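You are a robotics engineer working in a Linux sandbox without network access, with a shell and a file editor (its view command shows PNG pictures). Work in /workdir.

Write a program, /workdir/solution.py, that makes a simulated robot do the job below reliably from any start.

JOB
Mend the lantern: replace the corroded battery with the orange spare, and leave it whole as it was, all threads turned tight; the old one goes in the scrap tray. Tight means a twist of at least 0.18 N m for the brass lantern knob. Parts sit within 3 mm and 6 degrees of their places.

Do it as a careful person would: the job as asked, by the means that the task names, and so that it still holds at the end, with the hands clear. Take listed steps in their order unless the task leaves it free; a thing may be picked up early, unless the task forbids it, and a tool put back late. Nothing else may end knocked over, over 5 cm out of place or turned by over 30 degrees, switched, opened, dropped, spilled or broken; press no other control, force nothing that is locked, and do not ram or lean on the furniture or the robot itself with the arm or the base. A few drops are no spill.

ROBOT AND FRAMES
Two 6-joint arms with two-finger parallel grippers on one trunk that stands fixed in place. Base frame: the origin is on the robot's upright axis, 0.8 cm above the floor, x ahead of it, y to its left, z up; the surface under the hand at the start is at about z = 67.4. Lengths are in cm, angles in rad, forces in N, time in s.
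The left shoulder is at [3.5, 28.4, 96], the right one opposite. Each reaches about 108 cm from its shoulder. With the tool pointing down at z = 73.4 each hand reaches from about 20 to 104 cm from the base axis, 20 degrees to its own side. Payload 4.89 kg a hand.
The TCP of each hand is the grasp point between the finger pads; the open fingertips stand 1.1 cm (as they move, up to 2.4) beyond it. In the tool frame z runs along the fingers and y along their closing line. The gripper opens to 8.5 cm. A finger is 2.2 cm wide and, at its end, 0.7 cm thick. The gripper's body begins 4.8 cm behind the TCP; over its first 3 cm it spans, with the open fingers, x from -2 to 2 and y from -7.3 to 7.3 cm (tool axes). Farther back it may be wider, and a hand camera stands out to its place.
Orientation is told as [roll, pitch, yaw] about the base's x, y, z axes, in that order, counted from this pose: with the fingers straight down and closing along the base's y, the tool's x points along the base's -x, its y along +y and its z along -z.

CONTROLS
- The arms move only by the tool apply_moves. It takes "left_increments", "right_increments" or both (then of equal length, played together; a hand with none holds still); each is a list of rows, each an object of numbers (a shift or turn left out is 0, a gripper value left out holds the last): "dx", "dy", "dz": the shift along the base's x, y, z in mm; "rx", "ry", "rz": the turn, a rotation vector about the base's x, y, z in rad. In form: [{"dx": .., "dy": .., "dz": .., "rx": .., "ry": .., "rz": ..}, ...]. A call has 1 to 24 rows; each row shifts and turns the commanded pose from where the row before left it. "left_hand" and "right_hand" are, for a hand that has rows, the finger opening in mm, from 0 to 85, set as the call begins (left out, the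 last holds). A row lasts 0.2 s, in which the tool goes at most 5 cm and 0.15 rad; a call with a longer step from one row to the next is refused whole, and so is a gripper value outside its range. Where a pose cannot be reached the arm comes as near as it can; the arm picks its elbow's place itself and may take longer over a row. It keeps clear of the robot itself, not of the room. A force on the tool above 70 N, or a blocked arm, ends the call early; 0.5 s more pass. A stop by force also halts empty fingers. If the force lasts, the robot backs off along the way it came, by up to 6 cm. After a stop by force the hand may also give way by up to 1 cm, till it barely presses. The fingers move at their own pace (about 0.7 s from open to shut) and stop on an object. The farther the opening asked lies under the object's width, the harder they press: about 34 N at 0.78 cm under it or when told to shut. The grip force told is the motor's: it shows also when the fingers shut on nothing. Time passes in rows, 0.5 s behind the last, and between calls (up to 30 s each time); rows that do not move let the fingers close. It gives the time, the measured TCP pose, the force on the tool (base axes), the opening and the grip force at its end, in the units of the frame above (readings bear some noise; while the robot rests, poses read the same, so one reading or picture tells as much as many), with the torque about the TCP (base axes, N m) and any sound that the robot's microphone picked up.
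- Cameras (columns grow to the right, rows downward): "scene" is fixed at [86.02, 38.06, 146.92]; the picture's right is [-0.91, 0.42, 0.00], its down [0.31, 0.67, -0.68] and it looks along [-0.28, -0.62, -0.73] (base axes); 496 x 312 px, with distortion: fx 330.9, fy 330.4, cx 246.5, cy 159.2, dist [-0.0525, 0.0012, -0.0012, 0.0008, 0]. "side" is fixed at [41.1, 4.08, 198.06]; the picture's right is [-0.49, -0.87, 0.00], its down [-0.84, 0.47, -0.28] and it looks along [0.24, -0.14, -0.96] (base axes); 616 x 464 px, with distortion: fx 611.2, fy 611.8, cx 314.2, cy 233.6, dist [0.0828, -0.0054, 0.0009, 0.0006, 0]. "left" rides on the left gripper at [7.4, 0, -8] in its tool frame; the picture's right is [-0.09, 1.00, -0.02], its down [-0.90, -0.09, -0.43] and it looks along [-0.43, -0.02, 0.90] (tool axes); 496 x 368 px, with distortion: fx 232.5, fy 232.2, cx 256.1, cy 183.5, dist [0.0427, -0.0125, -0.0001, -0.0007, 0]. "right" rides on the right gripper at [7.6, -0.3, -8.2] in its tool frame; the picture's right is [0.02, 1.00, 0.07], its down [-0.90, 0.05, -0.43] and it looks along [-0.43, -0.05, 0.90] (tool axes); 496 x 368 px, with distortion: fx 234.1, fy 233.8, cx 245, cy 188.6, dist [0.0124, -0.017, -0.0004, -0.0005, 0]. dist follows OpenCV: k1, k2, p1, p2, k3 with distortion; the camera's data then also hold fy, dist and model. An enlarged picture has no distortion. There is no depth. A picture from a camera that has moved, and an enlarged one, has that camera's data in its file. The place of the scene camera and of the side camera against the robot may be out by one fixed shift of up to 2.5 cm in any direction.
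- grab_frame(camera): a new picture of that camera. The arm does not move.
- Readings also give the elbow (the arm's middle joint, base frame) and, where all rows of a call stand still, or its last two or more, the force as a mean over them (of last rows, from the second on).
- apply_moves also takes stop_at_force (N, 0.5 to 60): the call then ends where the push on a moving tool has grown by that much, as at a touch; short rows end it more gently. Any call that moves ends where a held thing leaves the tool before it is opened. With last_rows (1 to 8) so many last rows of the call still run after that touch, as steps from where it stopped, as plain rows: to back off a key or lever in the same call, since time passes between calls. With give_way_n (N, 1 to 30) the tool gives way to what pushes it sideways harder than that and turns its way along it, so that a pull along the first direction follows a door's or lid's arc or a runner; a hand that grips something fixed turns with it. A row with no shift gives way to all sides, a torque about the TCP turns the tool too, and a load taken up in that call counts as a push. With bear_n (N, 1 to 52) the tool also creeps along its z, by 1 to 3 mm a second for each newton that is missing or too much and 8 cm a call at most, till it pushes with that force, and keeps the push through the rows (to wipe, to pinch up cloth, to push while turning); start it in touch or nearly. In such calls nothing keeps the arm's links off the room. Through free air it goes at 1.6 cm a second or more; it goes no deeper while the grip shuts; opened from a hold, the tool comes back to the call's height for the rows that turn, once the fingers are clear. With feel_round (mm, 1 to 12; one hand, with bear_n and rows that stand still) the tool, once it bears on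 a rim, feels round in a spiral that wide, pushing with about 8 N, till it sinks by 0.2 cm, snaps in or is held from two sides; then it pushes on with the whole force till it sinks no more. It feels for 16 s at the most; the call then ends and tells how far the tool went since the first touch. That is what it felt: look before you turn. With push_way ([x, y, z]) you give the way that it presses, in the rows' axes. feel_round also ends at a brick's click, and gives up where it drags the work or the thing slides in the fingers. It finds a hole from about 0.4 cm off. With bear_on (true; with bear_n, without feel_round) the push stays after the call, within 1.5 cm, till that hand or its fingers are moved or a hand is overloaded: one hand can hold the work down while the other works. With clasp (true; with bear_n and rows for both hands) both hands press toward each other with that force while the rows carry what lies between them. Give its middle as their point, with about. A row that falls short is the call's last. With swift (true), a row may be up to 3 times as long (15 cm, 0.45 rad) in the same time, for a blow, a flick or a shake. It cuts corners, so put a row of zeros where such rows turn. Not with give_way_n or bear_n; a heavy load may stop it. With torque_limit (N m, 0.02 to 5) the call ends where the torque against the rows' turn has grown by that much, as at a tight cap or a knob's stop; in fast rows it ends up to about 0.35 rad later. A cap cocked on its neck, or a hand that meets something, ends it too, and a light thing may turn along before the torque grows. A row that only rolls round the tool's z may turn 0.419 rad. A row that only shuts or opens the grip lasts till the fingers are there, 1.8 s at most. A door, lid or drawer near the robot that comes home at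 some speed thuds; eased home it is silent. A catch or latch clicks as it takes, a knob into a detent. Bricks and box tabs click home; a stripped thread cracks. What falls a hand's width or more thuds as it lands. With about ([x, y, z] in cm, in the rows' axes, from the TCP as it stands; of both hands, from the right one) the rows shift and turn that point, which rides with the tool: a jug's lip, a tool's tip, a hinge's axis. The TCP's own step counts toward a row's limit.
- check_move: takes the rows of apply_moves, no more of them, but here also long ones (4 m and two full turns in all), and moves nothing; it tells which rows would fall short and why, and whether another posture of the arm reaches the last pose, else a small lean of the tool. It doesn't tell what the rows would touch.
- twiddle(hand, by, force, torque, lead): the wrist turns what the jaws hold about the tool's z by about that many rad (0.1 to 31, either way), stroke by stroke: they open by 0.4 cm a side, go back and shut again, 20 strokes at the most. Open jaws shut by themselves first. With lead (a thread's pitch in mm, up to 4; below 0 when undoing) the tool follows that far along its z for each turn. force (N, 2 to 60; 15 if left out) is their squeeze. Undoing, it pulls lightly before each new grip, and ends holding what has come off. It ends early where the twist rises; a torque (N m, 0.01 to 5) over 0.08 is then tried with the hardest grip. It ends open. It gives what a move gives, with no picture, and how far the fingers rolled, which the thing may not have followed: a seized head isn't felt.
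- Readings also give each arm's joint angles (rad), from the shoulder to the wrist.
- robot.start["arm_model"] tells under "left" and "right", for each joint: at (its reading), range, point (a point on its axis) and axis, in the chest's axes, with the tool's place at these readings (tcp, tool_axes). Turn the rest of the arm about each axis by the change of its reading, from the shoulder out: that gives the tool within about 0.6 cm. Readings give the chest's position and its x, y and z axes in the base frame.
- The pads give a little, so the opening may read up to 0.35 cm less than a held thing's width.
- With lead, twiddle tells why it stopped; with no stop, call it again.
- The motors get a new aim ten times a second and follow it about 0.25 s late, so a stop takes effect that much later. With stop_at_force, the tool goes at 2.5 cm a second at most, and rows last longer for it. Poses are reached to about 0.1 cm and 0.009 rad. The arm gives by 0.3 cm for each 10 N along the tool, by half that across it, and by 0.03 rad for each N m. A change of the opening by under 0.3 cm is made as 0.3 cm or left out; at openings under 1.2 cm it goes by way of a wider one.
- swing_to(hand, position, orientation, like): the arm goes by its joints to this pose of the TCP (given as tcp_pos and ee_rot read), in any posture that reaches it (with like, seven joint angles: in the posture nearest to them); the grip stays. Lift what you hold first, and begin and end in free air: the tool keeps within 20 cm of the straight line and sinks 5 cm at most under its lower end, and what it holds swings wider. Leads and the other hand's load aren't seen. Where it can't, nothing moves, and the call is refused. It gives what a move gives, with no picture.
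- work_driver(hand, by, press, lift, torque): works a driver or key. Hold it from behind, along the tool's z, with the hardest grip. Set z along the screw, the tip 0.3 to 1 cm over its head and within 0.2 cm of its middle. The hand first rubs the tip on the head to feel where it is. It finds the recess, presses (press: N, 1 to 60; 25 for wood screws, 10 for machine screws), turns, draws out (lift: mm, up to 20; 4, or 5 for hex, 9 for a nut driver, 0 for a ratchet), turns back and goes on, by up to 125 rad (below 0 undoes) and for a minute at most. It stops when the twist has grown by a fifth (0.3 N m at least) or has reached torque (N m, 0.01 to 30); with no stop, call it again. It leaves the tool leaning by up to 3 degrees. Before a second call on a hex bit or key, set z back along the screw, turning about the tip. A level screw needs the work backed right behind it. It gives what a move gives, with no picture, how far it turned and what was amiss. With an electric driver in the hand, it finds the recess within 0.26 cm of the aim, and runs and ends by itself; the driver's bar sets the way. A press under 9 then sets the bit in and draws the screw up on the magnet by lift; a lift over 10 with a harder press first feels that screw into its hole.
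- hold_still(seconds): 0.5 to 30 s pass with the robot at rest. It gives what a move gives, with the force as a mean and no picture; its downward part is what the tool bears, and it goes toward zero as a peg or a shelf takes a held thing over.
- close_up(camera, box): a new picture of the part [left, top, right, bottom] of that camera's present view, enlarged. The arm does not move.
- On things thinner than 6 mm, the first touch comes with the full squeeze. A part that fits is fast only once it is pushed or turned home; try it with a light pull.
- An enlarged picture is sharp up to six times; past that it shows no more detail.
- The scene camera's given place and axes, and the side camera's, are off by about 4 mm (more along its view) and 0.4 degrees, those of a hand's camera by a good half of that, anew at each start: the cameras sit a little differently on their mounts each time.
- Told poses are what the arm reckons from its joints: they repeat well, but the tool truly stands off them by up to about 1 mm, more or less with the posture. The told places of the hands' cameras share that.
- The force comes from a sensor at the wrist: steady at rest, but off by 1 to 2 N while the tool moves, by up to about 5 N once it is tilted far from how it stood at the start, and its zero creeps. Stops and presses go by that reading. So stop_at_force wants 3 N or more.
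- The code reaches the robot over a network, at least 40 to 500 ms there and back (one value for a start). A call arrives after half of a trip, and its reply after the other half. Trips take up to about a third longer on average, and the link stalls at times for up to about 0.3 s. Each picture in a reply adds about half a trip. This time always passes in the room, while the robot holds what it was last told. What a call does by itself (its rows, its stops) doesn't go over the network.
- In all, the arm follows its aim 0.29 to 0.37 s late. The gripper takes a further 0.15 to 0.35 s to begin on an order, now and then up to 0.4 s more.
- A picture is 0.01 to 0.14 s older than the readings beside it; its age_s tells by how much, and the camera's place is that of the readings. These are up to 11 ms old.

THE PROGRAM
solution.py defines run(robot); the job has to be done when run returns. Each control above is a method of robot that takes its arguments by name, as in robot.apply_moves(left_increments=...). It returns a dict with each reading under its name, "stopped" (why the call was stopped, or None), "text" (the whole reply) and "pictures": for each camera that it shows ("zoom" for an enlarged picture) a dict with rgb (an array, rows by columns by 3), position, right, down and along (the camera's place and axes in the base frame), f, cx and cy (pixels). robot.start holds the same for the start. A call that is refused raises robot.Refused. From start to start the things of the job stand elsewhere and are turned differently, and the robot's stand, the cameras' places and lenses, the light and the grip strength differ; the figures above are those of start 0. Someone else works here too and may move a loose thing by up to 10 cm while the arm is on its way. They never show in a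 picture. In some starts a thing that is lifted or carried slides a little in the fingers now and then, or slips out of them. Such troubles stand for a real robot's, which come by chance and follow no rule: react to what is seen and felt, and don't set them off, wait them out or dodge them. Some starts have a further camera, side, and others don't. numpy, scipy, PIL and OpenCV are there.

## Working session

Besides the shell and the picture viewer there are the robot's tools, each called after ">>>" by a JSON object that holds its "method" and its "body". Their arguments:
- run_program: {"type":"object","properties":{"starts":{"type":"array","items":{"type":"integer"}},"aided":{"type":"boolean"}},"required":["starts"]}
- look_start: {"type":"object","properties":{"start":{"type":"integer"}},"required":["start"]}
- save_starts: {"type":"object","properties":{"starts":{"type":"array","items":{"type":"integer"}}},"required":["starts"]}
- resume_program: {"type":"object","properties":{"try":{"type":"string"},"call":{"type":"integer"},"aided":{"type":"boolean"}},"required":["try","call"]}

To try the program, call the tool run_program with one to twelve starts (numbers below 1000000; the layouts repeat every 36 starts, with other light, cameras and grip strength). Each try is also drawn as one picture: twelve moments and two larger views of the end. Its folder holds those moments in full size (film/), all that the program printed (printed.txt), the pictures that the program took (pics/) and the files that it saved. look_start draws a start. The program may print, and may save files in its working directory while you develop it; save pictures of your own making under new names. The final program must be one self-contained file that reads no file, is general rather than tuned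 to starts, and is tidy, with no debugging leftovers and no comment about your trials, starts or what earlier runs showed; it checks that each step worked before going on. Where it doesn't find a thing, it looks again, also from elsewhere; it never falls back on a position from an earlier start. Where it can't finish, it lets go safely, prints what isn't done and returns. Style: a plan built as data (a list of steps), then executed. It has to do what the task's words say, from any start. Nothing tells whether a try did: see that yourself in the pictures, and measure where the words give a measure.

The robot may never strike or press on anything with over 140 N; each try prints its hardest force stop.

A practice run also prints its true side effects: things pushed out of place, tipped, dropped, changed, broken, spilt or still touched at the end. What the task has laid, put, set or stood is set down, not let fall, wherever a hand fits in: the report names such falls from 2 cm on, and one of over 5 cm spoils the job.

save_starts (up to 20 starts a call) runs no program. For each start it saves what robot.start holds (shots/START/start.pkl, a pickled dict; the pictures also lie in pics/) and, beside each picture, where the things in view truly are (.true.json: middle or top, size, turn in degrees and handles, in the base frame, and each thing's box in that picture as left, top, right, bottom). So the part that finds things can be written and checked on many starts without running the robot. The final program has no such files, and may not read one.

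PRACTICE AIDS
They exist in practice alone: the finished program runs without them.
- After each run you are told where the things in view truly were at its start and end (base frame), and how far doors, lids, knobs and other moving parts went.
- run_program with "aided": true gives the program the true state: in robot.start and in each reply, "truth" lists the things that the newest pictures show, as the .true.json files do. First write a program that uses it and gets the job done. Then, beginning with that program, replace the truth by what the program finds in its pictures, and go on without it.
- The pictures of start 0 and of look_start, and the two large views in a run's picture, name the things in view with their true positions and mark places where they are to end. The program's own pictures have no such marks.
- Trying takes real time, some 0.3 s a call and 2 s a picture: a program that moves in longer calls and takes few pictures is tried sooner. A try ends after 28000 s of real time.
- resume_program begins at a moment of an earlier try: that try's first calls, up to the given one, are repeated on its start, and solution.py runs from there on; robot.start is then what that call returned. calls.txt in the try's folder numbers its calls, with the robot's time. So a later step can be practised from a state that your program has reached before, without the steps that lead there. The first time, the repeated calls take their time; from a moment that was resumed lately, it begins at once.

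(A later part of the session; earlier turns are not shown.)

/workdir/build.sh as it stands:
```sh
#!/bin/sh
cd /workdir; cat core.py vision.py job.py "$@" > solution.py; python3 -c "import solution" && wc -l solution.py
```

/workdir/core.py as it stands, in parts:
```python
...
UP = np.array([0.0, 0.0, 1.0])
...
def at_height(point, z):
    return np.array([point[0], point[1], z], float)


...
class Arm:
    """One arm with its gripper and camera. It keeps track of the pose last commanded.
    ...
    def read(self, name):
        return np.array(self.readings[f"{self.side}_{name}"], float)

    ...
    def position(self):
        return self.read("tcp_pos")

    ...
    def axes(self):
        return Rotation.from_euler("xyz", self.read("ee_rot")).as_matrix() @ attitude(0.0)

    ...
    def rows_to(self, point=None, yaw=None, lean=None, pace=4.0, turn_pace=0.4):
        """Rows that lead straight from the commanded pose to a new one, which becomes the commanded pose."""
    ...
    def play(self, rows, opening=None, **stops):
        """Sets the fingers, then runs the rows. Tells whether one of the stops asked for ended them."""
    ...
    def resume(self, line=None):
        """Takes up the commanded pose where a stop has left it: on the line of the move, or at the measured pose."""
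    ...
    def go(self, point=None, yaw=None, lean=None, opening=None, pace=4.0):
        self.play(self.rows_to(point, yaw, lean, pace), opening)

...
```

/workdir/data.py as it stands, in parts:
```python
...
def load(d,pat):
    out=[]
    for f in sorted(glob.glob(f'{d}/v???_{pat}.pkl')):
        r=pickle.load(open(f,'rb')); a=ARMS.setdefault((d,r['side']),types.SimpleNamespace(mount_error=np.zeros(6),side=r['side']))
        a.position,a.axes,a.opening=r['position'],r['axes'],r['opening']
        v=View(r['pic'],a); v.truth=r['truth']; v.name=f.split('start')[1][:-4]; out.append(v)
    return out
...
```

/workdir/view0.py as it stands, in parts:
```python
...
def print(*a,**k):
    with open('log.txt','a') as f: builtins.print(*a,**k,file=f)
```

```bash
cd /workdir && sed -n 295,585p job.py
```

```text
                     lambda body: np.r_[100 * (body.base[2] - z), 1000 * (body.scale - scale)])

    def find_socket(self, view, filled):
        """Finds the cell socket's offset from the lantern's axis."""
        socket = replace(self.seat(self.parts["hood"]), drums=SOCKET + CELL_HEAD if filled else SOCKET)
        socket.base[2] = self.lantern.base[2] + self.parts["spare"].seat * socket.scale[2]
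        ring = socket.base + socket.spread([[SOCKET_OFFSET * heading(turn) for turn in np.arange(0, 2 * np.pi, 0.04)]])
        likeness, socket = replace(socket, base=ring[0, socket.likeness(view, ring).argmax()]).best_near(view, 0.25)
        if likeness < 0.2:
            raise Trouble("the battery socket is not in sight")
        self.socket = at_height(fit_place([(view, socket)]).base - self.lantern.base, 0.0)

    def seat(self, part):
        """The part's body when it is set on the lantern."""
        base = self.lantern.base + part.seat * self.lantern.scale[2] * UP
        return Body(part.drums, base + self.socket if part.is_cell else base, self.lantern.scale)

    def seat_yaws(self, part):
        """The yaws at which the hand may work at the part's seat: a cell's fingers must pass beside the rod."""
        if not part.is_cell:
            return None
        return np.arctan2(-self.socket[1], -self.socket[0]) + np.pi * np.arange(-2, 3)

    def sight_seat(self, part):
        """Looks at the part's seat from the side that the hand will work from. Gives the view."""
        bearing = self.arm.bearing(self.lantern.base)
        if not part.is_cell:
            return self.find_foot(bearing if part.seat_yaw is None else part.seat_yaw)
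        for _ in range(3):
            view = self.find_foot(bearing if self.socket is None else self.socket_yaw)
            self.find_socket(view, part.seated)
            part.seat_yaw = self.socket_yaw
            if abs(part.seat_yaw - self.arm.yaw) < 0.4:
                break
        return view

    @property
    def socket_yaw(self):
        """The yaw that has the camera on the socket's side of the rod or, failing that, opposite."""
        bearing = self.arm.bearing(self.lantern.base)
        roll = wrap(np.arctan2(-self.socket[1], -self.socket[0]) - bearing)
        return bearing + (roll if abs(roll) < STROKE - 0.1 else wrap(roll + np.pi))

    def sight_knob(self, yaw):
        """The likeness of the knob on the rod, and the gap that it leaves above the hood."""
        view = self.find_foot(yaw)
        gaps = np.arange(0.0, 1.2, 0.03)
        bases = self.lantern.base + np.outer(HOOD_TOP * self.lantern.scale[2] + gaps, UP)
        return max(zip(self.seat(self.parts["knob"]).likeness(view, bases[None])[0], gaps))

    def seen_seated(self, part):
        if part.drums == KNOB:
            return self.sight_knob(self.arm.yaw)[0] > part.sure
        view = self.sight_seat(part)
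        if not part.is_cell:
            return self.seat(part).best_near(view, 0.25)[0] > part.sure
        inside = replace(self.seat(part), drums=CELL_HEAD)
        on_rim = replace(inside, base=inside.base + inside.spread(part.entry * UP))
        return inside.best_near(view, 0.25)[0] > max(0.2, on_rim.best_near(view, 0.5)[0] - 0.04)

    def confirm(self, part, guesses, yaw=None):
        """Looks closely from two sides; the guess that both views bear out best becomes the part's body."""
        middle = guesses[0].middle
        bearing = self.arm.bearing(middle)
        sides = (bearing - 1.4, bearing + 1.4)
        if yaw is not None and self.arm.slack(at_height(middle, self.travel_height)) > 0.0:
            sides = (yaw - np.copysign(1.4, yaw - bearing), yaw)
        views = [self.look_at(middle, 7.0 + guesses[0].height * 0.8, side) for side in sides]
        shifts = plan_grid(np.zeros(3), 1.5, 1.5 * views[0].pixel_size(middle))
        likeness, body = max((next(likely_places([guess], views, shifts)) for guess in guesses),
                             key=lambda found: found[0] - 0.04 * (found[1].axis[2] < -0.5))
        if likeness > part.sure:
            part.body = fit_place([(view, body.best_near(view, 0.15)[1]) for view in views])
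        return likeness > part.sure

    def variants(self, part, body):
        """The postures that a rough sighting of the body leaves open, on the table and on something low."""
        tilts = part.ends
        if part.drums == KNOB:
            tilts = part.ends + part.sides
        elif body.is_lying:
            tilts = [(np.pi / 2, body.turn + flip + turn) for flip, _ in tilts for turn in np.linspace(-0.15, 0.15, 7)]
        return [body.resting(at_height(body.middle, self.lantern.base[2] + rise * body.scale[2]), *tilt)
                for rise in (0.0, HOLDER_PLATE) for tilt in tilts]

    def arm_for(self, point):
        """The working hand if it reaches the point when it leans, else the hand that is nearer."""
        above = at_height(point, self.travel_height + 3.0)
        if self.worker.slack(above, self.worker.bearing(point), 0.45) > 1.0:
            return self.worker
        return max(self.arms, key=lambda arm: arm.slack(above))

    def hiding_places(self, part, grid, doubt):
        """The grid's points at which the part may be: within `doubt` of its last place, or where the table was bare."""
        table = self.table
        allowed = (table.read(table.room, grid) > 0.5) & (table.depth(grid) < WORK_DEPTH + 9.0)
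        allowed |= (apart(grid, part.body.middle) < doubt) | (apart(grid, self.lantern.base) < 8.0)
        allowed &= (table.read(table.inset, grid) > 0) & (apart(grid, self.lantern.base) > 2.5)
        for body in self.standing(but=part)[1:]:
            allowed &= apart(grid, body.middle) > body.radius + 0.5
        return allowed & (apart(grid, self.tray) > 6.0) if part.is_cell else allowed

    def search(self, part, doubt=11.0):
        """Combs the table round the part's last place for it, standing, lying or upside down."""
        last, roll = part.body.middle, (0.0, 1.5, -1.5)[part.vain_searches % 3]
        kinds = [[part.body.resting(np.zeros(3), *tilt) for tilt in tilts] for tilts in (part.ends, part.sides)]
        spots = plan_grid(at_height(last, self.lantern.base[2]), 33.0, 16.0).reshape(-1, 3)
        for spot in sorted(spots, key=lambda spot: apart(spot, last)):
            grid = plan_grid(spot, 9.0, 0.15)
            allowed = self.hiding_places(part, grid, doubt)
            if allowed.mean() < 0.1 or self.arm_for(spot).slack(spot + 20 * UP) < -14.0:
                continue
            self.use(self.arm_for(spot))
            view = self.look_at(spot + UP, 26.0, self.arm.bearing(spot) + roll, height=22.0)
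            odds = allowed * np.where(apart(grid, self.lantern.base) < self.lantern.radius + 0.5, 0.8, 1.0)
            finds = [found for postures in kinds for found in likely_places(postures, [view], grid, odds, 2)]
            for likeness, guess in sorted(finds, key=lambda found: -found[0])[:3]:
                if likeness > 0.75 * part.sure and self.confirm(part, self.variants(part, guess)):
                    return
        part.vain_searches += 1
        raise Trouble(f"the {part.name} is not to be found")

    def find_spare(self):
        """Checks the likeliest places of the survey from close by, and keeps a spot free for passing things over."""
        spare = self.parts["spare"]
        upright = Body(ORANGE_CELL, HOLDER_PLATE * self.lantern.scale[2] * UP, self.lantern.scale)
        grid = plan_grid(self.lantern.base, 45.0, 0.15)
        distance = apart(grid, self.lantern.base)
        in_front = (self.table.read(self.table.inset, grid) > 0) & (self.table.depth(grid) < WORK_DEPTH + 9.0)
        nearness = in_front * (distance > 6) * (1 - distance / 100)
        for _, guess in likely_places([upright], self.views[-8:], grid, nearness, 4):
            if self.arm_for(guess.base).slack(guess.base + 15 * UP) > -14.0:
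                self.use(self.arm_for(guess.base))
                if self.confirm(spare, self.variants(spare, guess)):
                    break
        else:
            spare.body = upright.resting(self.lantern.base)
            self.search(spare, doubt=45.0)
        self.relay = next(self.free_spots(shared=True), None)

    # ------------------------------------------------------------ taking and leaving

    def grip_stance(self, part, arm):
        """The stance in which the hand can take the part where it is, or None."""
        def merit(yaw):
            """Favours bare table under the fingertips, and shuns the yaws at which they have met something."""
            tips = body.middle + np.outer([-1, 1], (body.radius + 1.25) * heading(yaw + np.pi / 2))
            bare = self.table.read(self.table.room, tips).min().clip(0.8, 1.6)
            return 3 * bare - 4 * sum(np.cos(yaw - bad) ** 4 for bad in part.bad_yaws)

        body, yaws = part.body, None
        leans = (0.0, 0.2) * (arm is self.worker) + (REACHING_LEAN, 0.5, 0.7)
        if part.seated:
            return self.stance(arm, part.grip_point, leans, self.standing()[1:], part.seat_yaw, self.seat_yaws(part))
        if body.axis[2] < -0.5:
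            leans = [RIGHTING_LEAN]
        elif body.is_lying:
            bearing = arm.bearing(body.middle)
            yaws = bearing + np.clip([wrap(body.turn + np.pi - bearing)], -2.72, 2.72)
            leans = [] if part.bad_yaws else [RIGHTING_LEAN, 0.0, -REACHING_LEAN, -0.7]
        return self.stance(arm, part.grip_point, leans, self.standing(but=part), part.rest_yaw, yaws, merit)

    def arm_to_fetch(self, part, taker):
        """The hand that can take the part off the table; if both can, the one that is to have it."""
        nearer = self.arm_for(part.body.middle)
        able = [arm for arm in (taker, nearer, *self.arms) if self.grip_stance(part, arm)]
        return able[0] if able else nearer

    def locate(self, part):
        """Makes sure of the part's place just before it is taken."""
        if part.seated:
            self.sight_seat(part)
            part.body = self.seat(part)
            return
        stance = self.grip_stance(part, self.arm)
        if not self.confirm(part, [part.body], stance[1] if stance else None):
            self.search(part)

    def grasp(self, part, point, yaw, lean):
        arm, width = self.arm, 2 * part.body.radius
        opening = width + (1.0 if part.seated and part.is_cell else 1.8)
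        self.travel(point, yaw, lean)
        met = (arm.play(arm.rows_to(point + (part.grip + 0.8) * UP, pace=0.5), opening, stop_at_force=8.0)
               or arm.feel_down(point[2], force=5.0, pace=0.5))
        if met:
            part.bad_yaws.append(yaw)
            if arm.position[2] > point[2] + part.grip / 2:
                raise Trouble(f"the fingers met something on their way to the {part.name}")
        arm.trim()
        arm.grip(width - SQUEEZE)
        self.check_grip(part)

    def check_grip(self, part):
        """Fingers that shut on nothing at a seat show it to be empty, unless the lantern has just been moved."""
        excess, place = self.arm.opening - 2 * part.body.radius, self.lantern.base
        if abs(excess) > 0.35:
            self.let_go()
            if part.seated and excess < 0:
                self.find_foot(self.arm.yaw)
                part.seated = apart(place, self.lantern.base) > 1.0
            raise Trouble(f"the fingers missed the {part.name}")

    def note_held(self, part, body):
        """Notes the body's place in the tool's frame; the fingers have centred it between them."""
        arm = self.arm
        if part.seated:
            part.seat_yaw = arm.yaw
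        elif None not in (part.seat_yaw, part.rest_yaw):
            part.seat_yaw += arm.yaw - part.rest_yaw
        self.held, part.seated, part.bad_yaws = part, False, []
        base = (body.base - arm.position) @ arm.axes * [1, 0, 1]
        self.hold = replace(body, base=base, axes=arm.aim_axes.T @ body.axes)

    def carried(self, point, axes):
        """The held body with the tool in this pose."""
        return replace(self.hold, base=point + axes @ self.hold.base, axes=axes @ self.hold.axes)

    def resting_on(self, spot):
        """The TCP, as a function of yaw and lean, at which the held part rests on the spot."""
        return lambda yaw, lean: spot - self.carried(np.zeros(3), attitude(yaw, lean)).underside

    @property
    def upright_lean(self):
        """The tool's lean at which the held part is upright."""
        return round(float(np.arctan2(-self.hold.axis[0], -self.hold.axis[2])), 6)

    def still_holding(self):
        return abs(self.arm.opening - 2 * self.hold.radius) < 0.4

    def take(self, part, taker=None):
        """Gets the part into the hand, after standing it up or having it passed over if need be."""
        taker = taker or self.worker
        for _ in range(7):
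            if self.held is part:
                return
            self.use(self.worker if part.seated else self.arm_to_fetch(part, taker))
            self.locate(part)
            stance = self.grip_stance(part, self.arm)
            if stance:
                self.grasp(part, *stance)
                self.note_held(part, part.body)
                if self.arm is not taker or self.upright_lean and taker is self.worker:
                    self.set_down()
            elif part.seated or self.arm_to_fetch(part, taker) is self.arm:
                self.make_room(part)
        raise Trouble(f"the {part.name} does not come into the hand")

    def pull_clear(self, part):
        """Takes a lying part by its ends or flanks and lays it on a free spot. Tells whether there was a way."""
        body, bearing = part.body, self.arm.bearing(part.body.middle)
        for width, yaw in ((body.height, body.turn + np.pi / 2), (2 * body.radius, body.turn)):
            lump = replace(part, body=Body([Drum(width / 2, 0.0, 2 * body.radius)], body.underside, np.ones(3)))
            rolls = wrap(yaw - bearing + np.array([0.0, np.pi])).clip(-STROKE, STROKE)
            stance = self.stance(self.arm, lump.grip_point, (0.0, REACHING_LEAN, -RIGHTING_LEAN),
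                                 self.standing(but=part), yaws=bearing + rolls)
            if stance and not any(abs(np.sin(yaw - bad)) < 0.5 for bad in part.bad_yaws[-1:]):
                self.grasp(lump, *stance)
                self.note_held(lump, lump.body)
                part.bad_yaws = []
                self.set_down()
                part.body = body.resting(lump.body.base, np.pi / 2, body.turn + self.arm.yaw - stance[1])
                return True
        return False

    def make_room(self, part):
        """Gets a part out of a tight place, or the loose part next to it out of the hand's way."""
        if part.body.is_lying and self.pull_clear(part):
            return
        gaps = {other: apart(other.body.middle, part.body.middle) for other in self.loose_parts(but=part)}
        for other in sorted(gaps, key=gaps.get):
            if gaps[other] < 11.0 and any(self.grip_stance(other, arm) for arm in self.arms):
                self.put_aside(other)
                return
        raise Trouble(f"the {part.name} cannot be got at")

    def let_go(self, gap=1.4):
        """Opens the fingers a little and lifts them clear."""
        arm, self.held = self.arm, None
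        arm.play(arm.rows_to(at_height(arm.aim, max(arm.aim[2], self.travel_height)), pace=2.0), arm.opening + gap)

    def sink(self, z, slack):
        """Pushes lightly down, past a brief snag too. Tells whether the TCP came to rest near the height z."""
        arm = self.arm
        for _ in range(6):
            before = arm.position[2]
            if not arm.feel_down(z - 2.2, force=5.5, pace=0.25):
                return False
            if arm.position[2] < z + 0.25 or arm.position[2] > before - 0.1:
                break
        if not self.still_holding():
            raise Trouble(f"the {self.held.name} has slipped out")
```

```bash
cd /workdir && cat core.py; cat dev.py; cat ed.py
```

```text
"""Mends the lantern: swaps its corroded battery for the orange spare and closes it up again.

Lengths are in cm, angles in rad, forces in N and torques in N m, in the base frame.
A tool's attitude is a yaw about the upright and a lean about the fingers' closing line.
"""
from contextlib import contextmanager, suppress
from dataclasses import dataclass, field, replace
from functools import cached_property

import cv2
import numpy as np
from scipy import ndimage
from scipy.optimize import least_squares
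from scipy.spatial.transform import Rotation

UP = np.array([0.0, 0.0, 1.0])
WIDE_OPEN = 8.5
ROLL_LIMIT = 2.9
FOLD_LIMIT = 0.75
HAND_BALLS = np.array([(7.5, 0, -8.5, 3.0), (0, 0, -6.5, 2.8), (0, 0, -12, 4.5), (0, 0, -20, 5.5), (0, 0, -28, 7.5)]
                      + [(0, side * y, z, radius) for side in (-1, 1)
                         for y, z, radius in ((5.3, -6, 2.3), (4.5, -2, 1.7), (3.3, 1.2, 1.2))])


class Trouble(Exception):
    """A step did not work."""


class Slip(Trouble):
    """The fingers have lost their hold."""


def attitude(yaw, lean=0.0):
    """The tool's axes as columns; a positive lean swings the fingers away from the camera's side."""
    return Rotation.from_euler("yz", [-lean, yaw]).as_matrix() @ np.diag([-1.0, 1.0, -1.0])


def heading(angle):
    return np.array([np.cos(angle), np.sin(angle), 0.0])


def unit(vector):
    return vector / np.linalg.norm(vector, axis=-1, keepdims=True)


def wrap(angle):
    return (angle + np.pi) % (2 * np.pi) - np.pi


def at_height(point, z):
    return np.array([point[0], point[1], z], float)


def apart(a, b):
    """Distance in plan."""
    return np.linalg.norm(np.asarray(a)[..., :2] - np.asarray(b)[..., :2], axis=-1)


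def tip_reach(opening):
    """How far the fingertips stand beyond the TCP: they swing on links 5.7 cm long."""
    return np.sqrt(5.7 ** 2 - (opening / 2 - 0.65) ** 2) - 3.3


# ---------------------------------------------------------------- arms

class Arm:
    """One arm with its gripper and camera. It keeps track of the pose last commanded.

    Tall things stand at the table's back. Counted along `inward`, the arm moves freely up to `open_air`,
    feels its way from there, and never passes `fence`.
    """

    def __init__(self, robot, side, readings):
        self.robot, self.side, self.readings = robot, side, readings
        self.aim, self.aim_axes = self.position, self.axes
        self.yaw, self.lean = self.read("ee_rot")[2], 0.0
        self.lens = robot.start["pictures"][side]
        self.mount = (self.lens["position"] - self.position) @ self.axes
        self.mount_axes = self.axes.T @ np.column_stack([self.lens[k] for k in ("right", "down", "along")])
        self.mount_error = np.zeros(6)
        self.inward, self.open_air, self.fence, self.floor = heading(0.0), np.inf, np.inf, -np.inf
        model = robot.start["arm_model"][side]
        joints, pivots = np.array(model["point"]), np.array(model["axis"])
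        self.base = np.array(robot.start["chest position"]) + joints[0] @ np.array(robot.start["chest axes"])
        self.span = sum(np.linalg.norm(np.cross(joints[a] - joints[b], pivots[1])) for a, b in ((3, 1), (4, 3)))
        self.side_offset = (joints[5] - joints[0]) @ pivots[1]
        self.wrist_link = abs((joints[6] - joints[5]) @ pivots[5])
        self.tool_length = abs((model["tcp"] - joints[5]) @ pivots[6])

    def read(self, name):
        return np.array(self.readings[f"{self.side}_{name}"], float)

    @property
    def position(self):
        return self.read("tcp_pos")

    @property
    def axes(self):
        return Rotation.from_euler("xyz", self.read("ee_rot")).as_matrix() @ attitude(0.0)

    @property
    def opening(self):
        return float(self.read("gripper_width"))

    @property
    def force(self):
        return self.read("ft_force")

    @property
    def twist(self):
        """The torque on the tool about the upright: positive while it tightens."""
        return self.read("wrist_torque")[2]

    def bearing(self, point):
        """The direction of the arm's plane with the wrist over this point."""
        x, y = (point - self.base)[:2]
        return np.arctan2(y, x) - np.arcsin(self.side_offset / np.hypot(x, y))

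    def posture(self, point, yaw, lean):
        """The tool's roll in this pose, and the places of the wrist, of its bend and of the forearm's end."""
        axes = attitude(yaw, lean)
        wrist = point - self.tool_length * axes[:, 2]
        bearing = self.bearing(wrist)
        across = heading(bearing + np.pi / 2)
        link = unit(np.cross(axes[:, 2], across))
        roll = yaw - bearing + wrap(np.arctan2(-link @ axes[:, 1], -link @ axes[:, 0]) - yaw + bearing)
        bend = wrist - self.wrist_link * link
        return roll, wrist, bend, bend - self.side_offset * across

    def intrusion(self, point, yaw=0.0, lean=0.0):
        """How far inward the wrist or the forearm's end stands in this pose."""
        return np.max(np.array(self.posture(point, yaw, lean)[1:]) @ self.inward)

    def slack(self, point, yaw=None, lean=0.0):
        """How much farther out the wrist could go in this pose; negative when out of reach or past the fence."""
        yaw = self.bearing(point) if yaw is None else yaw
        roll, _, bend, forearm = self.posture(point, yaw, lean)
        toward_forearm = attitude(yaw, lean)[:, 2] @ unit(forearm - bend)
        if abs(roll) > ROLL_LIMIT or toward_forearm > FOLD_LIMIT or forearm[2] < self.floor:
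            return -np.inf
        return min(self.span - np.linalg.norm(forearm - self.base), self.fence - self.intrusion(point, yaw, lean))

    def clearance(self, body, point, yaw, lean):
        """The gap between the body and the hand, wrist and forearm in this pose."""
        _, _, bend, forearm = self.posture(point, yaw, lean)
        balls = np.vstack([point + HAND_BALLS[:, :3] @ attitude(yaw, lean).T,
                           bend + np.outer([-0.2, 0.3, 0.8, 1.3], forearm - bend),
                           forearm + np.outer([7.0, 14.0, 21.0], unit(self.base - forearm))])
        beside = (apart(balls, body.middle) - min(body.radius, 3.0)).clip(0)
        above = (balls[:, 2] - body.base[2] - body.height).clip(0)
        return np.min(np.hypot(beside, above) - np.r_[HAND_BALLS[:, 3], np.full(7, 7.0)])

    def within_reach(self, point, in_open_air=False):
        """The nearest point at the same height that the tool reaches pointing down."""
        while True:
            if self.intrusion(point) > (self.open_air if in_open_air else self.fence) - 0.4:
                point = point - 0.25 * self.inward
            elif self.slack(point) < 0.4:
                point = point - 0.25 * heading(self.bearing(point))
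            else:
                return point

    def rows_to(self, point=None, yaw=None, lean=None, pace=4.0, turn_pace=0.4):
        """Rows that lead straight from the commanded pose to a new one, which becomes the commanded pose."""
        start = np.r_[self.aim, self.yaw, self.lean]
        goal = np.r_[self.aim if point is None else point,
                     self.yaw if yaw is None else yaw, self.lean if lean is None else lean]
        way = goal - start
        rows = []
        if not np.allclose(self.aim_axes, attitude(self.yaw, self.lean)):
            turn = Rotation.from_matrix(attitude(self.yaw, self.lean) @ self.aim_axes.T).as_rotvec()
            count = int(np.linalg.norm(turn) / 0.14) + 1
            rows = [np.r_[0.0, 0.0, 0.0, turn / count]] * count
            self.aim_axes = attitude(self.yaw, self.lean)
        if way[:3].any() or start[4] or goal[4]:
            turn_pace = min(turn_pace, 0.14)
        count = int(max(np.linalg.norm(way[:3]) / pace, np.linalg.norm(way[3:]) / turn_pace)) + 1
        for pose in np.linspace(start, goal, count + 1)[1:]:
            axes = attitude(*pose[3:])
            rows.append(np.r_[10 * way[:3] / count, Rotation.from_matrix(axes @ self.aim_axes.T).as_rotvec()])
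            self.aim_axes = axes
        self.aim, self.yaw, self.lean = goal[:3], goal[3], goal[4]
        return rows

    def send(self, rows, opening=None, **stops):
        """Makes one call of the robot. Tells why it was stopped, if it was."""
        call = {f"{self.side}_increments": [dict(zip(("dx", "dy", "dz", "rx", "ry", "rz"), map(float, row)))
                                            for row in rows]}
        if opening is not None:
            call[f"{self.side}_hand"] = float(10 * np.clip(opening, 0.0, WIDE_OPEN))
        try:
            self.readings.update(self.robot.apply_moves(**call, **stops))
        except self.robot.Refused as refusal:
            self.resume()
            raise Trouble(f"a move of the {self.side} arm was refused: {refusal}") from refusal
        return self.readings["stopped"]

    def play(self, rows, opening=None, **stops):
        """Sets the fingers, then runs the rows. Tells whether one of the stops asked for ended them."""
        if opening is not None:
            rows = still(1) + rows
        for first in range(0, len(rows), 24):
            stopped = self.send(rows[first:first + 24], None if first else opening, **stops)
            if stopped:
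                on_line = "on the row's line" in stopped and np.allclose(rows[-1][3:], 0.0)
                self.resume(rows[-1][:3] if on_line else None)
                if "left the tool" in stopped:
                    raise Slip(stopped)
                if not stops:
                    raise Trouble(stopped)
                return True
            due = self.aim - sum(row[:3] for row in rows[first + 24:]) / 10
            if np.linalg.norm(self.position - due) > 0.8 + 0.08 * np.linalg.norm(self.force):
                self.resume()
                raise Trouble(f"the {self.side} arm fell short of its aim")
        return False

    def resume(self, line=None):
        """Takes up the commanded pose where a stop has left it: on the line of the move, or at the measured pose."""
        if np.any(line):
            self.aim = self.aim + (self.position - self.aim) @ unit(line) * unit(line)
            return
        self.aim, self.aim_axes = self.position, self.axes
        _, pitch, yaw = self.read("ee_rot")
        model = self.robot.start["arm_model"][self.side]
        rolled = self.bearing(self.aim) + self.read("joint angles")[6] * np.sign(model["axis"][6][2])
        self.yaw = rolled + wrap(yaw - rolled)
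        self.lean = -pitch if abs(pitch) > 0.03 else 0.0

    def go(self, point=None, yaw=None, lean=None, opening=None, pace=4.0):
        self.play(self.rows_to(point, yaw, lean, pace), opening)

    def trim(self, lever=(0.0, 0.0, 0.0)):
        """Takes up the joints' play, till the point `lever` of the tool is over its commanded place."""
        for _ in range(4):
            miss = self.aim + self.aim_axes @ lever - self.position - self.axes @ lever
            if np.hypot(*miss[:2]) < 0.06:
                return
            self.play([np.r_[8 * miss, 0.0, 0.0, 0.0]])

    def grip(self, opening):
        self.play([], opening)

    def approach(self, point, opening=None):
        """Goes slowly to the point, through what ought to be free air."""
        if self.play(self.rows_to(point, pace=0.5), opening, stop_at_force=8.0):
            raise Trouble(f"the {self.side} hand met something on its way")

    def venture(self, point, yaw, lean):
        """Feels its way inward to the point. If it meets something, it backs off and draws the fence there."""
        if self.play(self.rows_to(point, yaw, lean, pace=0.5), stop_at_force=12.0):
            self.fence = self.intrusion(self.aim, self.yaw, self.lean) - 1.0
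            self.open_air = min(self.open_air, self.fence)
            self.go(self.aim - 3.0 * self.inward)
            raise Trouble(f"the {self.side} hand met something above the table")
        self.trim()

    def feel_down(self, z, force=4.0, pace=0.2):
        """Sinks to the height z at most. Tells whether it touched something on the way."""
        return self.play(self.rows_to(at_height(self.aim, z), pace=pace), stop_at_force=force)

    def ease_off(self):
        """Ends a press from above, and takes the pose in which the hand comes to rest for the commanded one."""
        self.send([np.r_[5 * UP, 0.0, 0.0, 0.0]] * 3 + still(3), self.opening + 0.8)
        self.resume()

    def look(self, point, size):
        """An enlarged picture, `size` high at the point, as nearly centred on it as the camera allows."""
        x, y, depth = ((point - self.position) @ self.axes - self.mount) @ self.mount_axes
        frame = np.array(self.lens["rgb"].shape[1::-1], float)
        half = frame / 2 * np.clip(size * self.lens["f"] / depth / frame[1], 1 / 6, 1.0)
        middle = np.array([x, y]) * self.lens["f"] / depth + [self.lens["cx"], self.lens["cy"]]
        middle = np.clip(middle, half, frame - half)
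        box = [int(round(edge)) for edge in np.r_[middle - half, middle + half]]
        try:
            return View(self.robot.close_up(camera=self.side, box=box)["pictures"]["zoom"], self)
        except self.robot.Refused as refusal:
            raise Trouble(f"a picture was refused: {refusal}") from refusal


def still(count):
    return [np.zeros(6)] * count




# ---- development hooks
import builtins, pickle, traceback, functools
_T={}; _C=[0,0]; _D=[0]
def _log(*a):
    with open('log.txt','a') as f: builtins.print(' '*_D[0]+' '.join(str(x) for x in a),file=f)
def _s(x):
    if isinstance(x,Part): return x.name
    if isinstance(x,Body): return 'B%s%s'%(x.base.round(2),'' if x.axis[2]>.999 else x.axis.round(2))
    if isinstance(x,Arm): return x.side
    if isinstance(x,View): return 'v%d'%x.n
    if isinstance(x,(tuple,list)): return '('+','.join(_s(y) for y in x[:4])+')'
    if isinstance(x,np.ndarray): return str(x.round(2))
    if isinstance(x,(float,np.floating)): return '%.2f'%x
    return str(x)
class _Spy:
    def __init__(s,r): s.r=r; s.start=r.start; s.Refused=r.Refused
    def __getattr__(s,n):
        def f(**k):
            rep=getattr(s.r,n)(**k); _C[1]+=1
            for t in rep.get('truth',[]): _T[t['name']]=t
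            if n=='apply_moves':
                h='left' if 'left_increments' in k else 'right'
                extra=[l[:16]+l[28:70] if l.startswith('stopped in') else l[:110] for l in rep['text'].split('\n') if not l.startswith(('left','right','chest','clock'))]
                _log('.',_C[1],rep['clock'],h[0],rep[h+'_tcp_pos'],rep[h+'_ee_rot'][1:],'F',rep[h+'_ft_force'],'T',rep[h+'_wrist_torque'][2],'w',rep[h+'_gripper_width'],*extra)
            return rep
        return f
_vi=View.__init__
def _vinit(self,pic,arm):
    _vi(self,pic,arm); self.n=_C[0]; _C[0]+=1
    pickle.dump(dict(pic=pic,side=arm.side,position=arm.position,axes=arm.axes,opening=arm.opening,truth=dict(_T),err=arm.mount_error),open('v%03d_%s.pkl'%(self.n,_TAG[-1]),'wb'))
View.__init__=_vinit
_TAG=['x']
def _wrap(cls,n,quiet=False):
    f=getattr(cls,n)
    @functools.wraps(f)
    def g(self,*a,**k):
        if not quiet: _log('>',n,*map(_s,a)); _TAG.append(n+''.join('-'+x.name[:3] for x in a if isinstance(x,Part)))
        _D[0]+=1
        try: r=f(self,*a,**k)
        except Trouble as e: _log('!!',n,e); raise
        finally:
            _D[0]-=1
            if not quiet: _TAG.pop()
        if r is not None and not (quiet and _TAG[-1].endswith(('_lantern','_helper')) and a[1]>1) and not (n=='best_near' and _TAG[-1].startswith('confirm')): _log('<',n,*(map(_s,a) if quiet else ()),'=',_s(r))
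        if n in('find_table','survey'): _log('EDGE',np.degrees(np.arctan2(*self.table.inward[1::-1])).round(1),_s(self.table.front),_s(self.table.z))
        if n=='gauge_helper': _log('HELPER',self.arm.mount_error.round(3))
        if n in('measure_lantern','feel_lantern'): _log('LANTERN',_s(self.lantern),self.lantern.scale.round(3),self.arm.mount_error.round(3),'table',_s(self.table.z))
        if n=='confirm' and r:
            t=_T.get({'knob':'brass lantern knob','hood':'solar lantern hood','globe':'clear lantern globe','spare':'orange spare'}.get(a[0].name,'corroded battery'),{})
            _log('FOUND',_s(a[0].body.middle),_s(a[0].body.axis),'true',t.get('centre'),t.get('tilt'))
        if n=='note_held': _log('HOLD',_s(self.hold),self.upright_lean)
        return r
    setattr(cls,n,g)
for _n in 'pull_clear find_table survey gauge_helper measure_lantern find_spare unscrew put_aside scrap refit screw_down tighten inspect search confirm seen_seated find_foot grasp set_down lower recover sight_tray sink take note_held feel_lantern draw_near put_back carry_lantern reach_knob run_down sight_knob'.split(): _wrap(Job,_n)
for _n in 'grip_stance tray_stance'.split(): _wrap(Job,_n,True)
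_wrap(Arm,'venture'); _wrap(Body,'best_near',True); _wrap(Table,'find_tray',True)
_lp=likely_places
def likely_places(*a):
    for r in _lp(*a):
        if r[0]>.2 or not(_TAG[-1].startswith('confirm') and any(t.startswith('search') for t in _TAG)): _log('likely',_s(r))
        yield r
PLAN=[(w,getattr(Job,f.__name__),n) for w,f,n in PLAN]
_run=run
def run(robot):
    try: _run(_Spy(robot))
    except Exception: builtins.print(traceback.format_exc()[-700:])
class F:
    def __init__(s,n): s.n=n; s.s=open(n).read()
    def sub(s,a,b):
        assert s.s.count(a)==1,(s.s.count(a),a)
        s.s=s.s.replace(a,b)
    def block(s,start,end,new):
        assert s.s.count(start)==1,(s.s.count(start),start)
        i=s.s.index(start); j=s.s.index(end,i); s.s=s.s[:i]+new+s.s[j:]
    def save(s): open(s.n,'w').write(s.s)
```

```bash
cd /workdir && cp solution_042.py solution.py && ls runs | tail -20 && cat runs/042_start333/printed.txt && cat runs/043*/printed.txt | head -50; cat e2.py; wc -l runs/042_start333/calls.txt
```

```text
041_start307
041_start308
041_start309
041_start32
041_start33
041_start34
041_start35
042_start324
042_start325
042_start326
042_start327
042_start328
042_start329
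042_start330
042_start331
042_start332
042_start333
042_start334
042_start345
043_start333
Trouble: the fingers missed the knob
Trouble: the fingers missed the knob
Trouble: the knob cannot be got at
Trouble: the knob cannot be got at
Trouble: the knob cannot be got at
Not done: screw the knob tight; stand the lantern where it was; look the work over; take the hands away.
744.1 [84.09, -2.85, 86.05] [0.002, -0.002, 3.072] [0.1, 0.8, 0.5] w 3.32 0.0 None ["right joints allow a turn about the tool's z of: [5.76, -0.175]"]
745.8 [84.12, -2.82, 86.61] [0.0, 0.005, 3.08] [-2.7, -0.3, 21.3] w 0.0 47.7 None ["right joints allow a turn about the tool's z of: [5.76, -0.175]"]
747.2 [84.12, -2.82, 86.61] [0.0, 0.005, 3.08] [-2.7, -0.1, 21.0] w 0.0 48.1 None ["right joints allow a turn about the tool's z of: [5.76, -0.175]"]
748.3 [84.11, -2.82, 86.61] [-0.002, 0.005, 3.08] [2.0, 1.7, 10.7] w 0.0 47.6 None ["right joints allow a turn about the tool's z of: [5.76, -0.175]"]
750.4 [84.06, -2.95, 85.99] [-0.002, 0.003, 2.978] [0.2, 0.2, 1.4] w 3.28 0.0 None ["right joints allow a turn about the tool's z of: [5.585, -0.349]"]
752.4 [84.06, -2.92, 86.21] [-0.002, 0.005, 2.978] [-0.8, -0.5, 4.0] w 1.84 57.9 None ["right joints allow a turn about the tool's z of: [5.585, -0.349]"]
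754.1 [84.07, -2.92, 86.04] [-0.001, 0.003, 2.875] [-0.5, 0.8, 0.3] w 3.32 0.1 None ["right joints allow a turn about the tool's z of: [5.585, -0.349]"]
756.0 [84.06, -2.91, 86.28] [-0.001, 0.005, 2.875] [-1.2, -0.1, 5.7] w 1.76 57.8 None ["right joints allow a turn about the tool's z of: [5.585, -0.349]"]
758.4 [84.07, -2.91, 86.03] [-0.002, -0.003, 2.777] [0.0, 0.7, 1.1] w 3.28 0.0 None ["right joints allow a turn about the tool's z of: [5.411, -0.524]"]
759.9 [84.07, -2.9, 86.2] [-0.004, -0.002, 2.777] [-1.1, -0.5, 4.3] w 1.84 57.8 None ["right joints allow a turn about the tool's z of: [5.411, -0.524]"]
761.8 [84.08, -2.89, 86.01] [0.0, -0.002, 2.674] [0.0, 0.2, 1.0] w 3.32 0.0 None ["right joints allow a turn about the tool's z of: [5.411, -0.698]"]
763.6 [84.1, -2.89, 86.21] [0.0, 0.0, 2.674] [-0.7, 0.2, 4.0] w 1.84 58.0 None ["right joints allow a turn about the tool's z of: [5.411, -0.698]"]
765.6 [84.06, -2.89, 85.98] [-0.002, -0.002, 2.574] [-0.3, 0.5, 0.8] w 3.32 0.0 None ["right joints allow a turn about the tool's z of: [5.236, -0.698]"]
767.3 [84.1, -2.87, 86.27] [-0.002, 0.0, 2.574] [-1.3, 0.5, 5.3] w 1.76 57.6 None ["right joints allow a turn about the tool's z of: [5.236, -0.698]"]


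def run(robot):
    s=robot.start
    side=max(('left','right'),key=lambda h:s[h+'_tcp_pos'][0])
    def show(r): print(r['clock'],r[side+'_tcp_pos'],r[side+'_ee_rot'],r[side+'_ft_force'],'w',r[side+'_gripper_width'],r[side+'_gripper_force'],r['stopped'],[l[:150] for l in r['text'].split('\n') if not l.startswith(('left_','right_','chest','clock'))])
    def mv(rows,**k): show(robot.apply_moves(**{side+'_increments':rows},**{side+'_'+a:b for a,b in k.items()}))
    show(s)
    mv([dict(dz=0),dict(dz=-6)],hand=0)
    mv([dict(dz=0)]*2)
    mv([dict(dz=6)])
    for i in range(5):
        mv([dict(dz=0),dict(rz=-.1)],hand=33)
        mv([dict(dz=0)],hand=0)
315 runs/042_start333/calls.txt
```

```bash
cd /workdir && grep -n "torque_limit" runs/042_start333/calls.txt | cut -c1-260 | head; 
```

```text
(no output)
```

```bash
cd /workdir && sed -n 225,290p runs/042_start333/calls.txt | cut -c1-200; ls runs/042_start333 runs/043_start333; head -3 runs/043_start333/calls.txt
```

```text
225 568.7 s apply_moves
226 569.0 s close_up
227 572.3 s apply_moves
228 572.6 s close_up
229 574.9 s apply_moves
230 575.1 s close_up
231 577.5 s apply_moves
232 583.2 s apply_moves
233 585.1 s apply_moves
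234 586.3 s apply_moves
235 587.4 s apply_moves
236 588.5 s apply_moves
237 589.6 s apply_moves
238 591.4 s apply_moves
239 594.3 s apply_moves
240 595.8 s apply_moves
241 597.5 s apply_moves
242 600.5 s apply_moves
243 600.8 s close_up
244 603.1 s apply_moves
245 603.4 s close_up
246 606.2 s apply_moves
247 606.5 s close_up
248 611.6 s apply_moves
249 611.9 s close_up
250 614.8 s apply_moves
251 615.1 s close_up
252 622.3 s apply_moves
253 628.1 s apply_moves
254 630.0 s apply_moves
255 631.1 s apply_moves
256 633.5 s apply_moves
257 639.2 s apply_moves
258 640.8 s apply_moves
259 641.0 s close_up
260 643.1 s apply_moves
261 644.4 s apply_moves
262 645.5 s apply_moves
263 647.9 s apply_moves
264 649.9 s apply_moves
265 652.6 s apply_moves
266 652.9 s close_up
267 654.9 s apply_moves
268 655.2 s close_up
269 658.4 s apply_moves
270 660.4 s apply_moves
271 667.7 s apply_moves
272 673.5 s apply_moves
273 675.5 s apply_moves
274 680.0 s apply_moves
275 681.9 s apply_moves
276 690.0 s apply_moves
277 695.8 s apply_moves
278 696.9 s apply_moves
279 702.0 s apply_moves
280 703.9 s apply_moves
281 710.4 s apply_moves
282 716.2 s apply_moves
283 717.4 s apply_moves
284 722.0 s apply_moves
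285 723.9 s apply_moves
286 731.6 s apply_moves
287 737.4 s apply_moves
288 738.5 s apply_moves
289 744.1 s apply_moves
290 746.2 s apply_moves
runs/042_start333:
calls.txt
film
film.png
pics
printed.txt
solution.py

runs/043_start333:
calls.txt
film
film.png
printed.txt
solution.py
1 2.2 s apply_moves
2 4.5 s apply_moves
3 4.8 s close_up
```

```bash
cd /workdir && cat lg.py; for d in runs/027_start183 runs/027_start191; do grep -n -A28 "> run_down" $d/log.txt | cut -c1-170 | head -45; done
```

```text
import sys,re
# lg.py run from to [nomoves]: compact log
L=open('runs/%s/log.txt'%sys.argv[1]).read().split('\n')
for i,l in enumerate(L):
    if int(sys.argv[2])<=i+1<=int(sys.argv[3]):
        t=l.strip()
        if 'grip_stance' in t or t.startswith('< find_foot') or t.startswith('> find_foot'): continue
        if t.startswith('!!') and L[i-1].strip().startswith('!!'): continue
        if len(sys.argv)>4 and t.startswith('.') and 'stopped' not in t: continue
        t=re.sub(r'stops so far.*? N','',t); t=re.sub(r'stopped in row \d+\)?:','ST',t); t=t.replace('the force on the tool changed by as muc','force').replace(', ',' ')
        t=re.sub(r'^\. (\d+) [\d.]+',r'.\1',t); t=re.sub(r' +',' ',t)
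        print(i+1,t[:125])
365: > run_down knob
366-  > reach_knob knob 2.78
367-   > sight_knob 2.86
368-    > find_foot 2.86
369-     . 200 433.0 l [80.09, 34.59, 82.18] [-0.002, 2.859] F [0.1, 0.7, -0.8] T 0.0 w 8.52
370-     < best_near v42 1.50 = (0.43,B[80.12 34.61 67.92])
371-    < find_foot = v42
372-   < sight_knob = (0.45,0.60)
373-   . 202 436.3 l [80.15, 34.62, 80.23] [-0.002, 2.859] F [0.0, 0.5, 0.5] T 0.02 w 3.28
374-  < reach_knob = 0.60
375-  . 203 438.0 l [80.15, 34.61, 80.23] [-0.002, 2.859] F [-3.4, 0.6, 12.5] T 0.0 w 2.16
376-  . 204 445.5 l [80.19, 34.65, 80.19] [0.0, 0.08] F [-3.7, 0.8, 12.2] T 0.03 w 2.16
377-  . 205 451.0 l [80.32, 34.65, 80.16] [0.0, -2.698] F [1.0, -0.5, 9.3] T 0.03 w 2.16
378-  . 206 451.9 l [80.22, 34.66, 80.16] [-0.002, -2.698] F [1.5, -0.5, -0.1] T 0.0 w 2.16
379-  . 207 456.2 l [80.2, 34.64, 80.16] [-0.004, 2.859] F [-0.3, 0.6, 0.3] T 0.01 w 3.32
380-  . 208 457.9 l [80.2, 34.64, 80.17] [-0.004, 2.857] F [-3.6, 0.3, 12.1] T 0.04 w 2.12
381-  . 209 463.5 l [80.16, 34.66, 80.11] [-0.004, 0.082] F [-3.7, 0.4, 10.3] T 0.03 w 2.12
382-  . 210 468.9 l [80.25, 34.68, 80.06] [-0.002, -2.7] F [0.1, 0.4, 9.6] T 0.03 w 2.12
383-  . 211 469.8 l [80.17, 34.67, 80.09] [-0.003, -2.7] F [0.2, -0.1, 0.1] T 0.02 w 2.12
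384-  . 212 474.3 l [80.16, 34.64, 80.1] [-0.002, 2.854] F [0.0, 0.2, -0.4] T 0.01 w 3.32
385-  . 213 476.4 l [80.16, 34.64, 80.1] [-0.002, 2.855] F [-3.4, 0.8, 11.9] T 0.02 w 2.16
386-  . 214 481.9 l [80.15, 34.64, 80.06] [-0.002, 0.074] F [-3.8, 0.3, 9.7] T 0.02 w 2.16
387-  . 215 487.4 l [80.2, 34.64, 80.01] [-0.003, -2.703] F [-3.2, 0.5, 10.1] T 0.03 w 2.16
388-  . 216 488.3 l [80.2, 34.64, 80.02] [-0.003, -2.705] F [-0.2, 0.4, 0.0] T 0.03 w 2.16
389-  . 217 492.8 l [80.19, 34.63, 80.02] [-0.002, 2.856] F [-0.1, -0.1, 0.0] T 0.02 w 3.32
390-  . 218 494.5 l [80.19, 34.63, 80.03] [-0.002, 2.856] F [-3.2, 0.4, 12.0] T 0.02 w 2.12
391-  . 219 500.0 l [80.2, 34.62, 79.99] [-0.002, 0.073] F [-4.4, -0.3, 11.7] T 0.02 w 2.12
392-  . 220 505.5 l [80.19, 34.63, 79.96] [-0.003, -2.714] F [-3.3, 0.2, 9.8] T 0.02 w 2.12
393-  . 221 506.6 l [80.19, 34.63, 79.96] [-0.003, -2.714] F [-0.2, -0.1, 0.3] T 0.01 w 2.12
400: > run_down knob
401-  > reach_knob knob 2.78
402-   > sight_knob 2.96
403-    > find_foot 2.96
404-     . 215 552.2 r [78.63, -15.4, 83.99] [0.0, 2.958] F [0.0, -0.2, -0.2] T -0.03 w 8.52
405-     < best_near v44 1.50 = (0.48,B[ 78.66 -15.4   69.28])
406-    < find_foot = v44
407-   < sight_knob = (0.48,0.69)
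408-   . 217 555.8 r [78.66, -15.38, 82.09] [0.0, 2.958] F [0.0, 0.4, 0.7] T 0.0 w 3.28
409-  < reach_knob = 0.69
410-  . 218 558.0 r [78.65, -15.37, 82.08] [0.0, 2.958] F [-3.0, -0.4, 12.3] T 0.0 w 2.16
411-  . 219 563.9 r [78.69, -15.38, 82.03] [-0.003, 0.183] F [-2.6, -0.3, 12.5] T 0.01 w 2.12
412-  . 220 569.7 r [78.65, -15.41, 81.99] [-0.002, -2.602] F [-2.2, -0.4, 10.7] T 0.0 w 2.12
413-  . 221 570.9 r [78.65, -15.41, 81.99] [-0.002, -2.602] F [-0.6, 0.3, 3.0] T 0.01 w 2.12
414-  . 222 575.5 r [78.64, -15.4, 81.97] [-0.004, 2.957] F [0.3, 0.7, 0.7] T -0.02 w 3.28
415-  . 223 577.7 r [78.64, -15.38, 81.98] [-0.002, 2.957] F [-3.2, 0.1, 12.0] T -0.05 w 2.12
416-  . 224 585.6 r [78.69, -15.38, 81.93] [-0.007, 0.175] F [-0.1, 1.1, 11.3] T 0.0 w 2.12
417-  . 225 591.4 r [78.71, -15.42, 81.9] [-0.003, -2.601] F [-2.5, -0.6, 10.5] T 0.02 w 2.12
418-  . 226 592.6 r [78.71, -15.42, 81.9] [-0.005, -2.603] F [0.4, 0.2, 0.8] T -0.01 w 2.12
419-  . 227 597.4 r [78.73, -15.43, 81.92] [0.002, 2.955] F [0.4, 0.3, 0.5] T -0.01 w 3.28
420-  . 228 599.6 r [78.67, -15.39, 81.92] [0.002, 2.955] F [-3.2, -0.4, 12.6] T 0.0 w 2.12
421-  . 229 605.4 r [78.76, -15.39, 81.85] [-0.005, 0.177] F [-0.1, 1.0, 11.8] T -0.01 w 2.12
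422-  . 230 611.2 r [78.68, -15.43, 81.81] [-0.002, -2.607] F [-3.5, -0.7, 12.1] T 0.01 w 2.12
423-  . 231 612.4 r [78.68, -15.43, 81.81] [-0.002, -2.609] F [-0.6, 0.2, 2.7] T 0.01 w 2.12
424-  . 232 617.4 r [78.69, -15.44, 81.79] [0.0, 2.952] F [0.4, 0.4, 0.6] T -0.02 w 3.28
425-  . 233 619.8 r [78.7, -15.42, 81.8] [0.0, 2.952] F [-2.8, 0.0, 12.5] T -0.02 w 2.16
426-  . 234 625.6 r [78.73, -15.41, 81.77] [-0.005, 0.171] F [1.7, -0.4, 11.2] T 0.0 w 2.16
427-  . 235 631.4 r [78.7, -15.41, 81.73] [-0.002, -2.611] F [-3.0, -0.4, 12.4] T 0.01 w 2.16
428-  . 236 632.6 r [78.7, -15.41, 81.73] [-0.002, -2.611] F [0.3, 0.0, 0.6] T 0.0 w 2.16
```

```bash
cd /workdir && cat > e4.py <<'EOF'


def run(robot):
    rd=dict(robot.start)
    arm=Arm(robot,'right',rd)
    arm.resume()
    _send=arm.send
    def send(*a,**k):
        r=_send(*a,**k)
        print(rd['clock'],rd['right_tcp_pos'],rd['right_ee_rot'][2],rd['right_ft_force'],'w',rd['right_gripper_width'],rd['right_gripper_force'],rd['right_wrist_torque'][2],'aim',arm.aim.round(2),r)
        return r
    arm.send=send
    print(rd['right_tcp_pos'],arm.yaw)
    lowest=at_height(arm.aim,arm.aim[2]-0.35)
    first_yaw=arm.yaw
    for _ in range(5):
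        arm.go(arm.aim - 0.6 * UP, opening=0.0)
        binds = arm.play(arm.rows_to(yaw=first_yaw - 2 * 2.78, turn_pace=0.117), torque_limit=0.07)
        arm.go(at_height(lowest, arm.position[2]))
        grip = at_height(lowest, max(arm.position[2], lowest[2]))
        arm.play(arm.rows_to(grip) + arm.rows_to(yaw=first_yaw), opening=3.3)
        if binds: break
EOF
python3 - <<'EOF'
s=open('/workdir/core.py').read()
s=s.replace('''        self.lens = robot.start["pictures"][side]
        self.mount = (self.lens["position"] - self.position) @ self.axes
        self.mount_axes = self.axes.T @ np.column_stack([self.lens[k] for k in ("right", "down", "along")])
''','')
s=s.replace('model = robot.start["arm_model"][side]','model = AM[side]').replace('self.robot.start["arm_model"][self.side]','AM[self.side]')
import pickle,glob
st=pickle.load(open(sorted(glob.glob('/workdir/shots/*/start.pkl'))[0],'rb'))
import json,numpy as np
am=json.dumps(st['arm_model'],default=lambda a:np.asarray(a).tolist())
open('/workdir/solution.py','w').write(s+'\nAM='+am+'\n'+open('/workdir/e4.py').read())
EOF
python3 -c "import solution"
```

```text
Traceback (most recent call last):
  File "<string>", line 1, in <module>
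    import solution
  File "/workdir/solution.py", line 283, in <module>
    AM={"left": {"at": [0.18151, 0.17401, 0.00017, 1.76749, 1.94238, 1.5694, 0.18186], "range": [[-2.96706, 2.96706], [-1.65806, 1.95477], [0.0, 0.0], [0.03491, 2.86234], [-1.15192, 4.76475], [-2.96706, 2.96706], [-3.05433, 3.05433]], "point": [[6.0, 42.0, 0.0], [3.51, 28.43, 0.0], [3.51, 28.43, 0.0], [13.11, 39.98, 41.86], [49.05, 33.39, 27.65], [46.76, 20.9, 27.65], [56.6, 19.08, 17.66]], "axis": [[0.0, 0.0, -1.0], [0.1805, 0.9836, 0.0], [0.0, 0.0, 0.0], [0.1805, 0.9836, 0.0], [-0.1805, -0.9836, 0.0], [0.9836, -0.1805, 0.0008], [-0.0006, 0.0015, 1.0]], "slides": [false, false, false, false, false, false, false], "tcp": [56.61, 19.06, 3.46], "tool_axes": [[-1.0, -0.0004, -0.0006], [-0.0004, 1.0, -0.0015], [0.0006, -0.0015, -1.0]]}, "right": {"at": [-0.26634, 0.02758, 0.0, 1.7572, 1.78442, 1.57045, -0.26686], "range": [[-2.96706, 2.96706], [-1.65806, 1.95477], [0.0, 0.0], [0.03491, 2.86234], [-1.15192, 4.76475], [-2.96706, 2.96706], [-3.05433, 3.05433]], "point": [[6.0, -42.0, 0.0], [9.63, -28.69, 0.0], [9.63, -28.69, 0.0], [7.31, -41.63, 42.48], [44.27, -51.71, 34.16], [47.61, -39.46, 34.16], [57.26, -42.09, 24.16]], "axis": [[0.0, 0.0, 1.0], [0.2631, 0.9648, 0.0], [0.0, 0.0, 0.0], [0.2631, 0.9648, 0.0], [-0.2631, -0.9648, 0.0], [-0.9648, 0.2631, 0.0003], [-0.0002, 0.0004, -1.0]], "slides": [false, false, false, false, false, false, false], "tcp": [57.25, -42.08, 9.95], "tool_axes": [[-1.0, -0.0005, 0.0002], [-0.0005, 1.0, 0.0004], [-0.0002, 0.0004, -1.0]]}}
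                                                                                                                                                                                                                                                                                                                                                                                                                                                                                                                                                                                            ^^^^^
NameError: name 'false' is not defined. Did you mean: 'False'?
```

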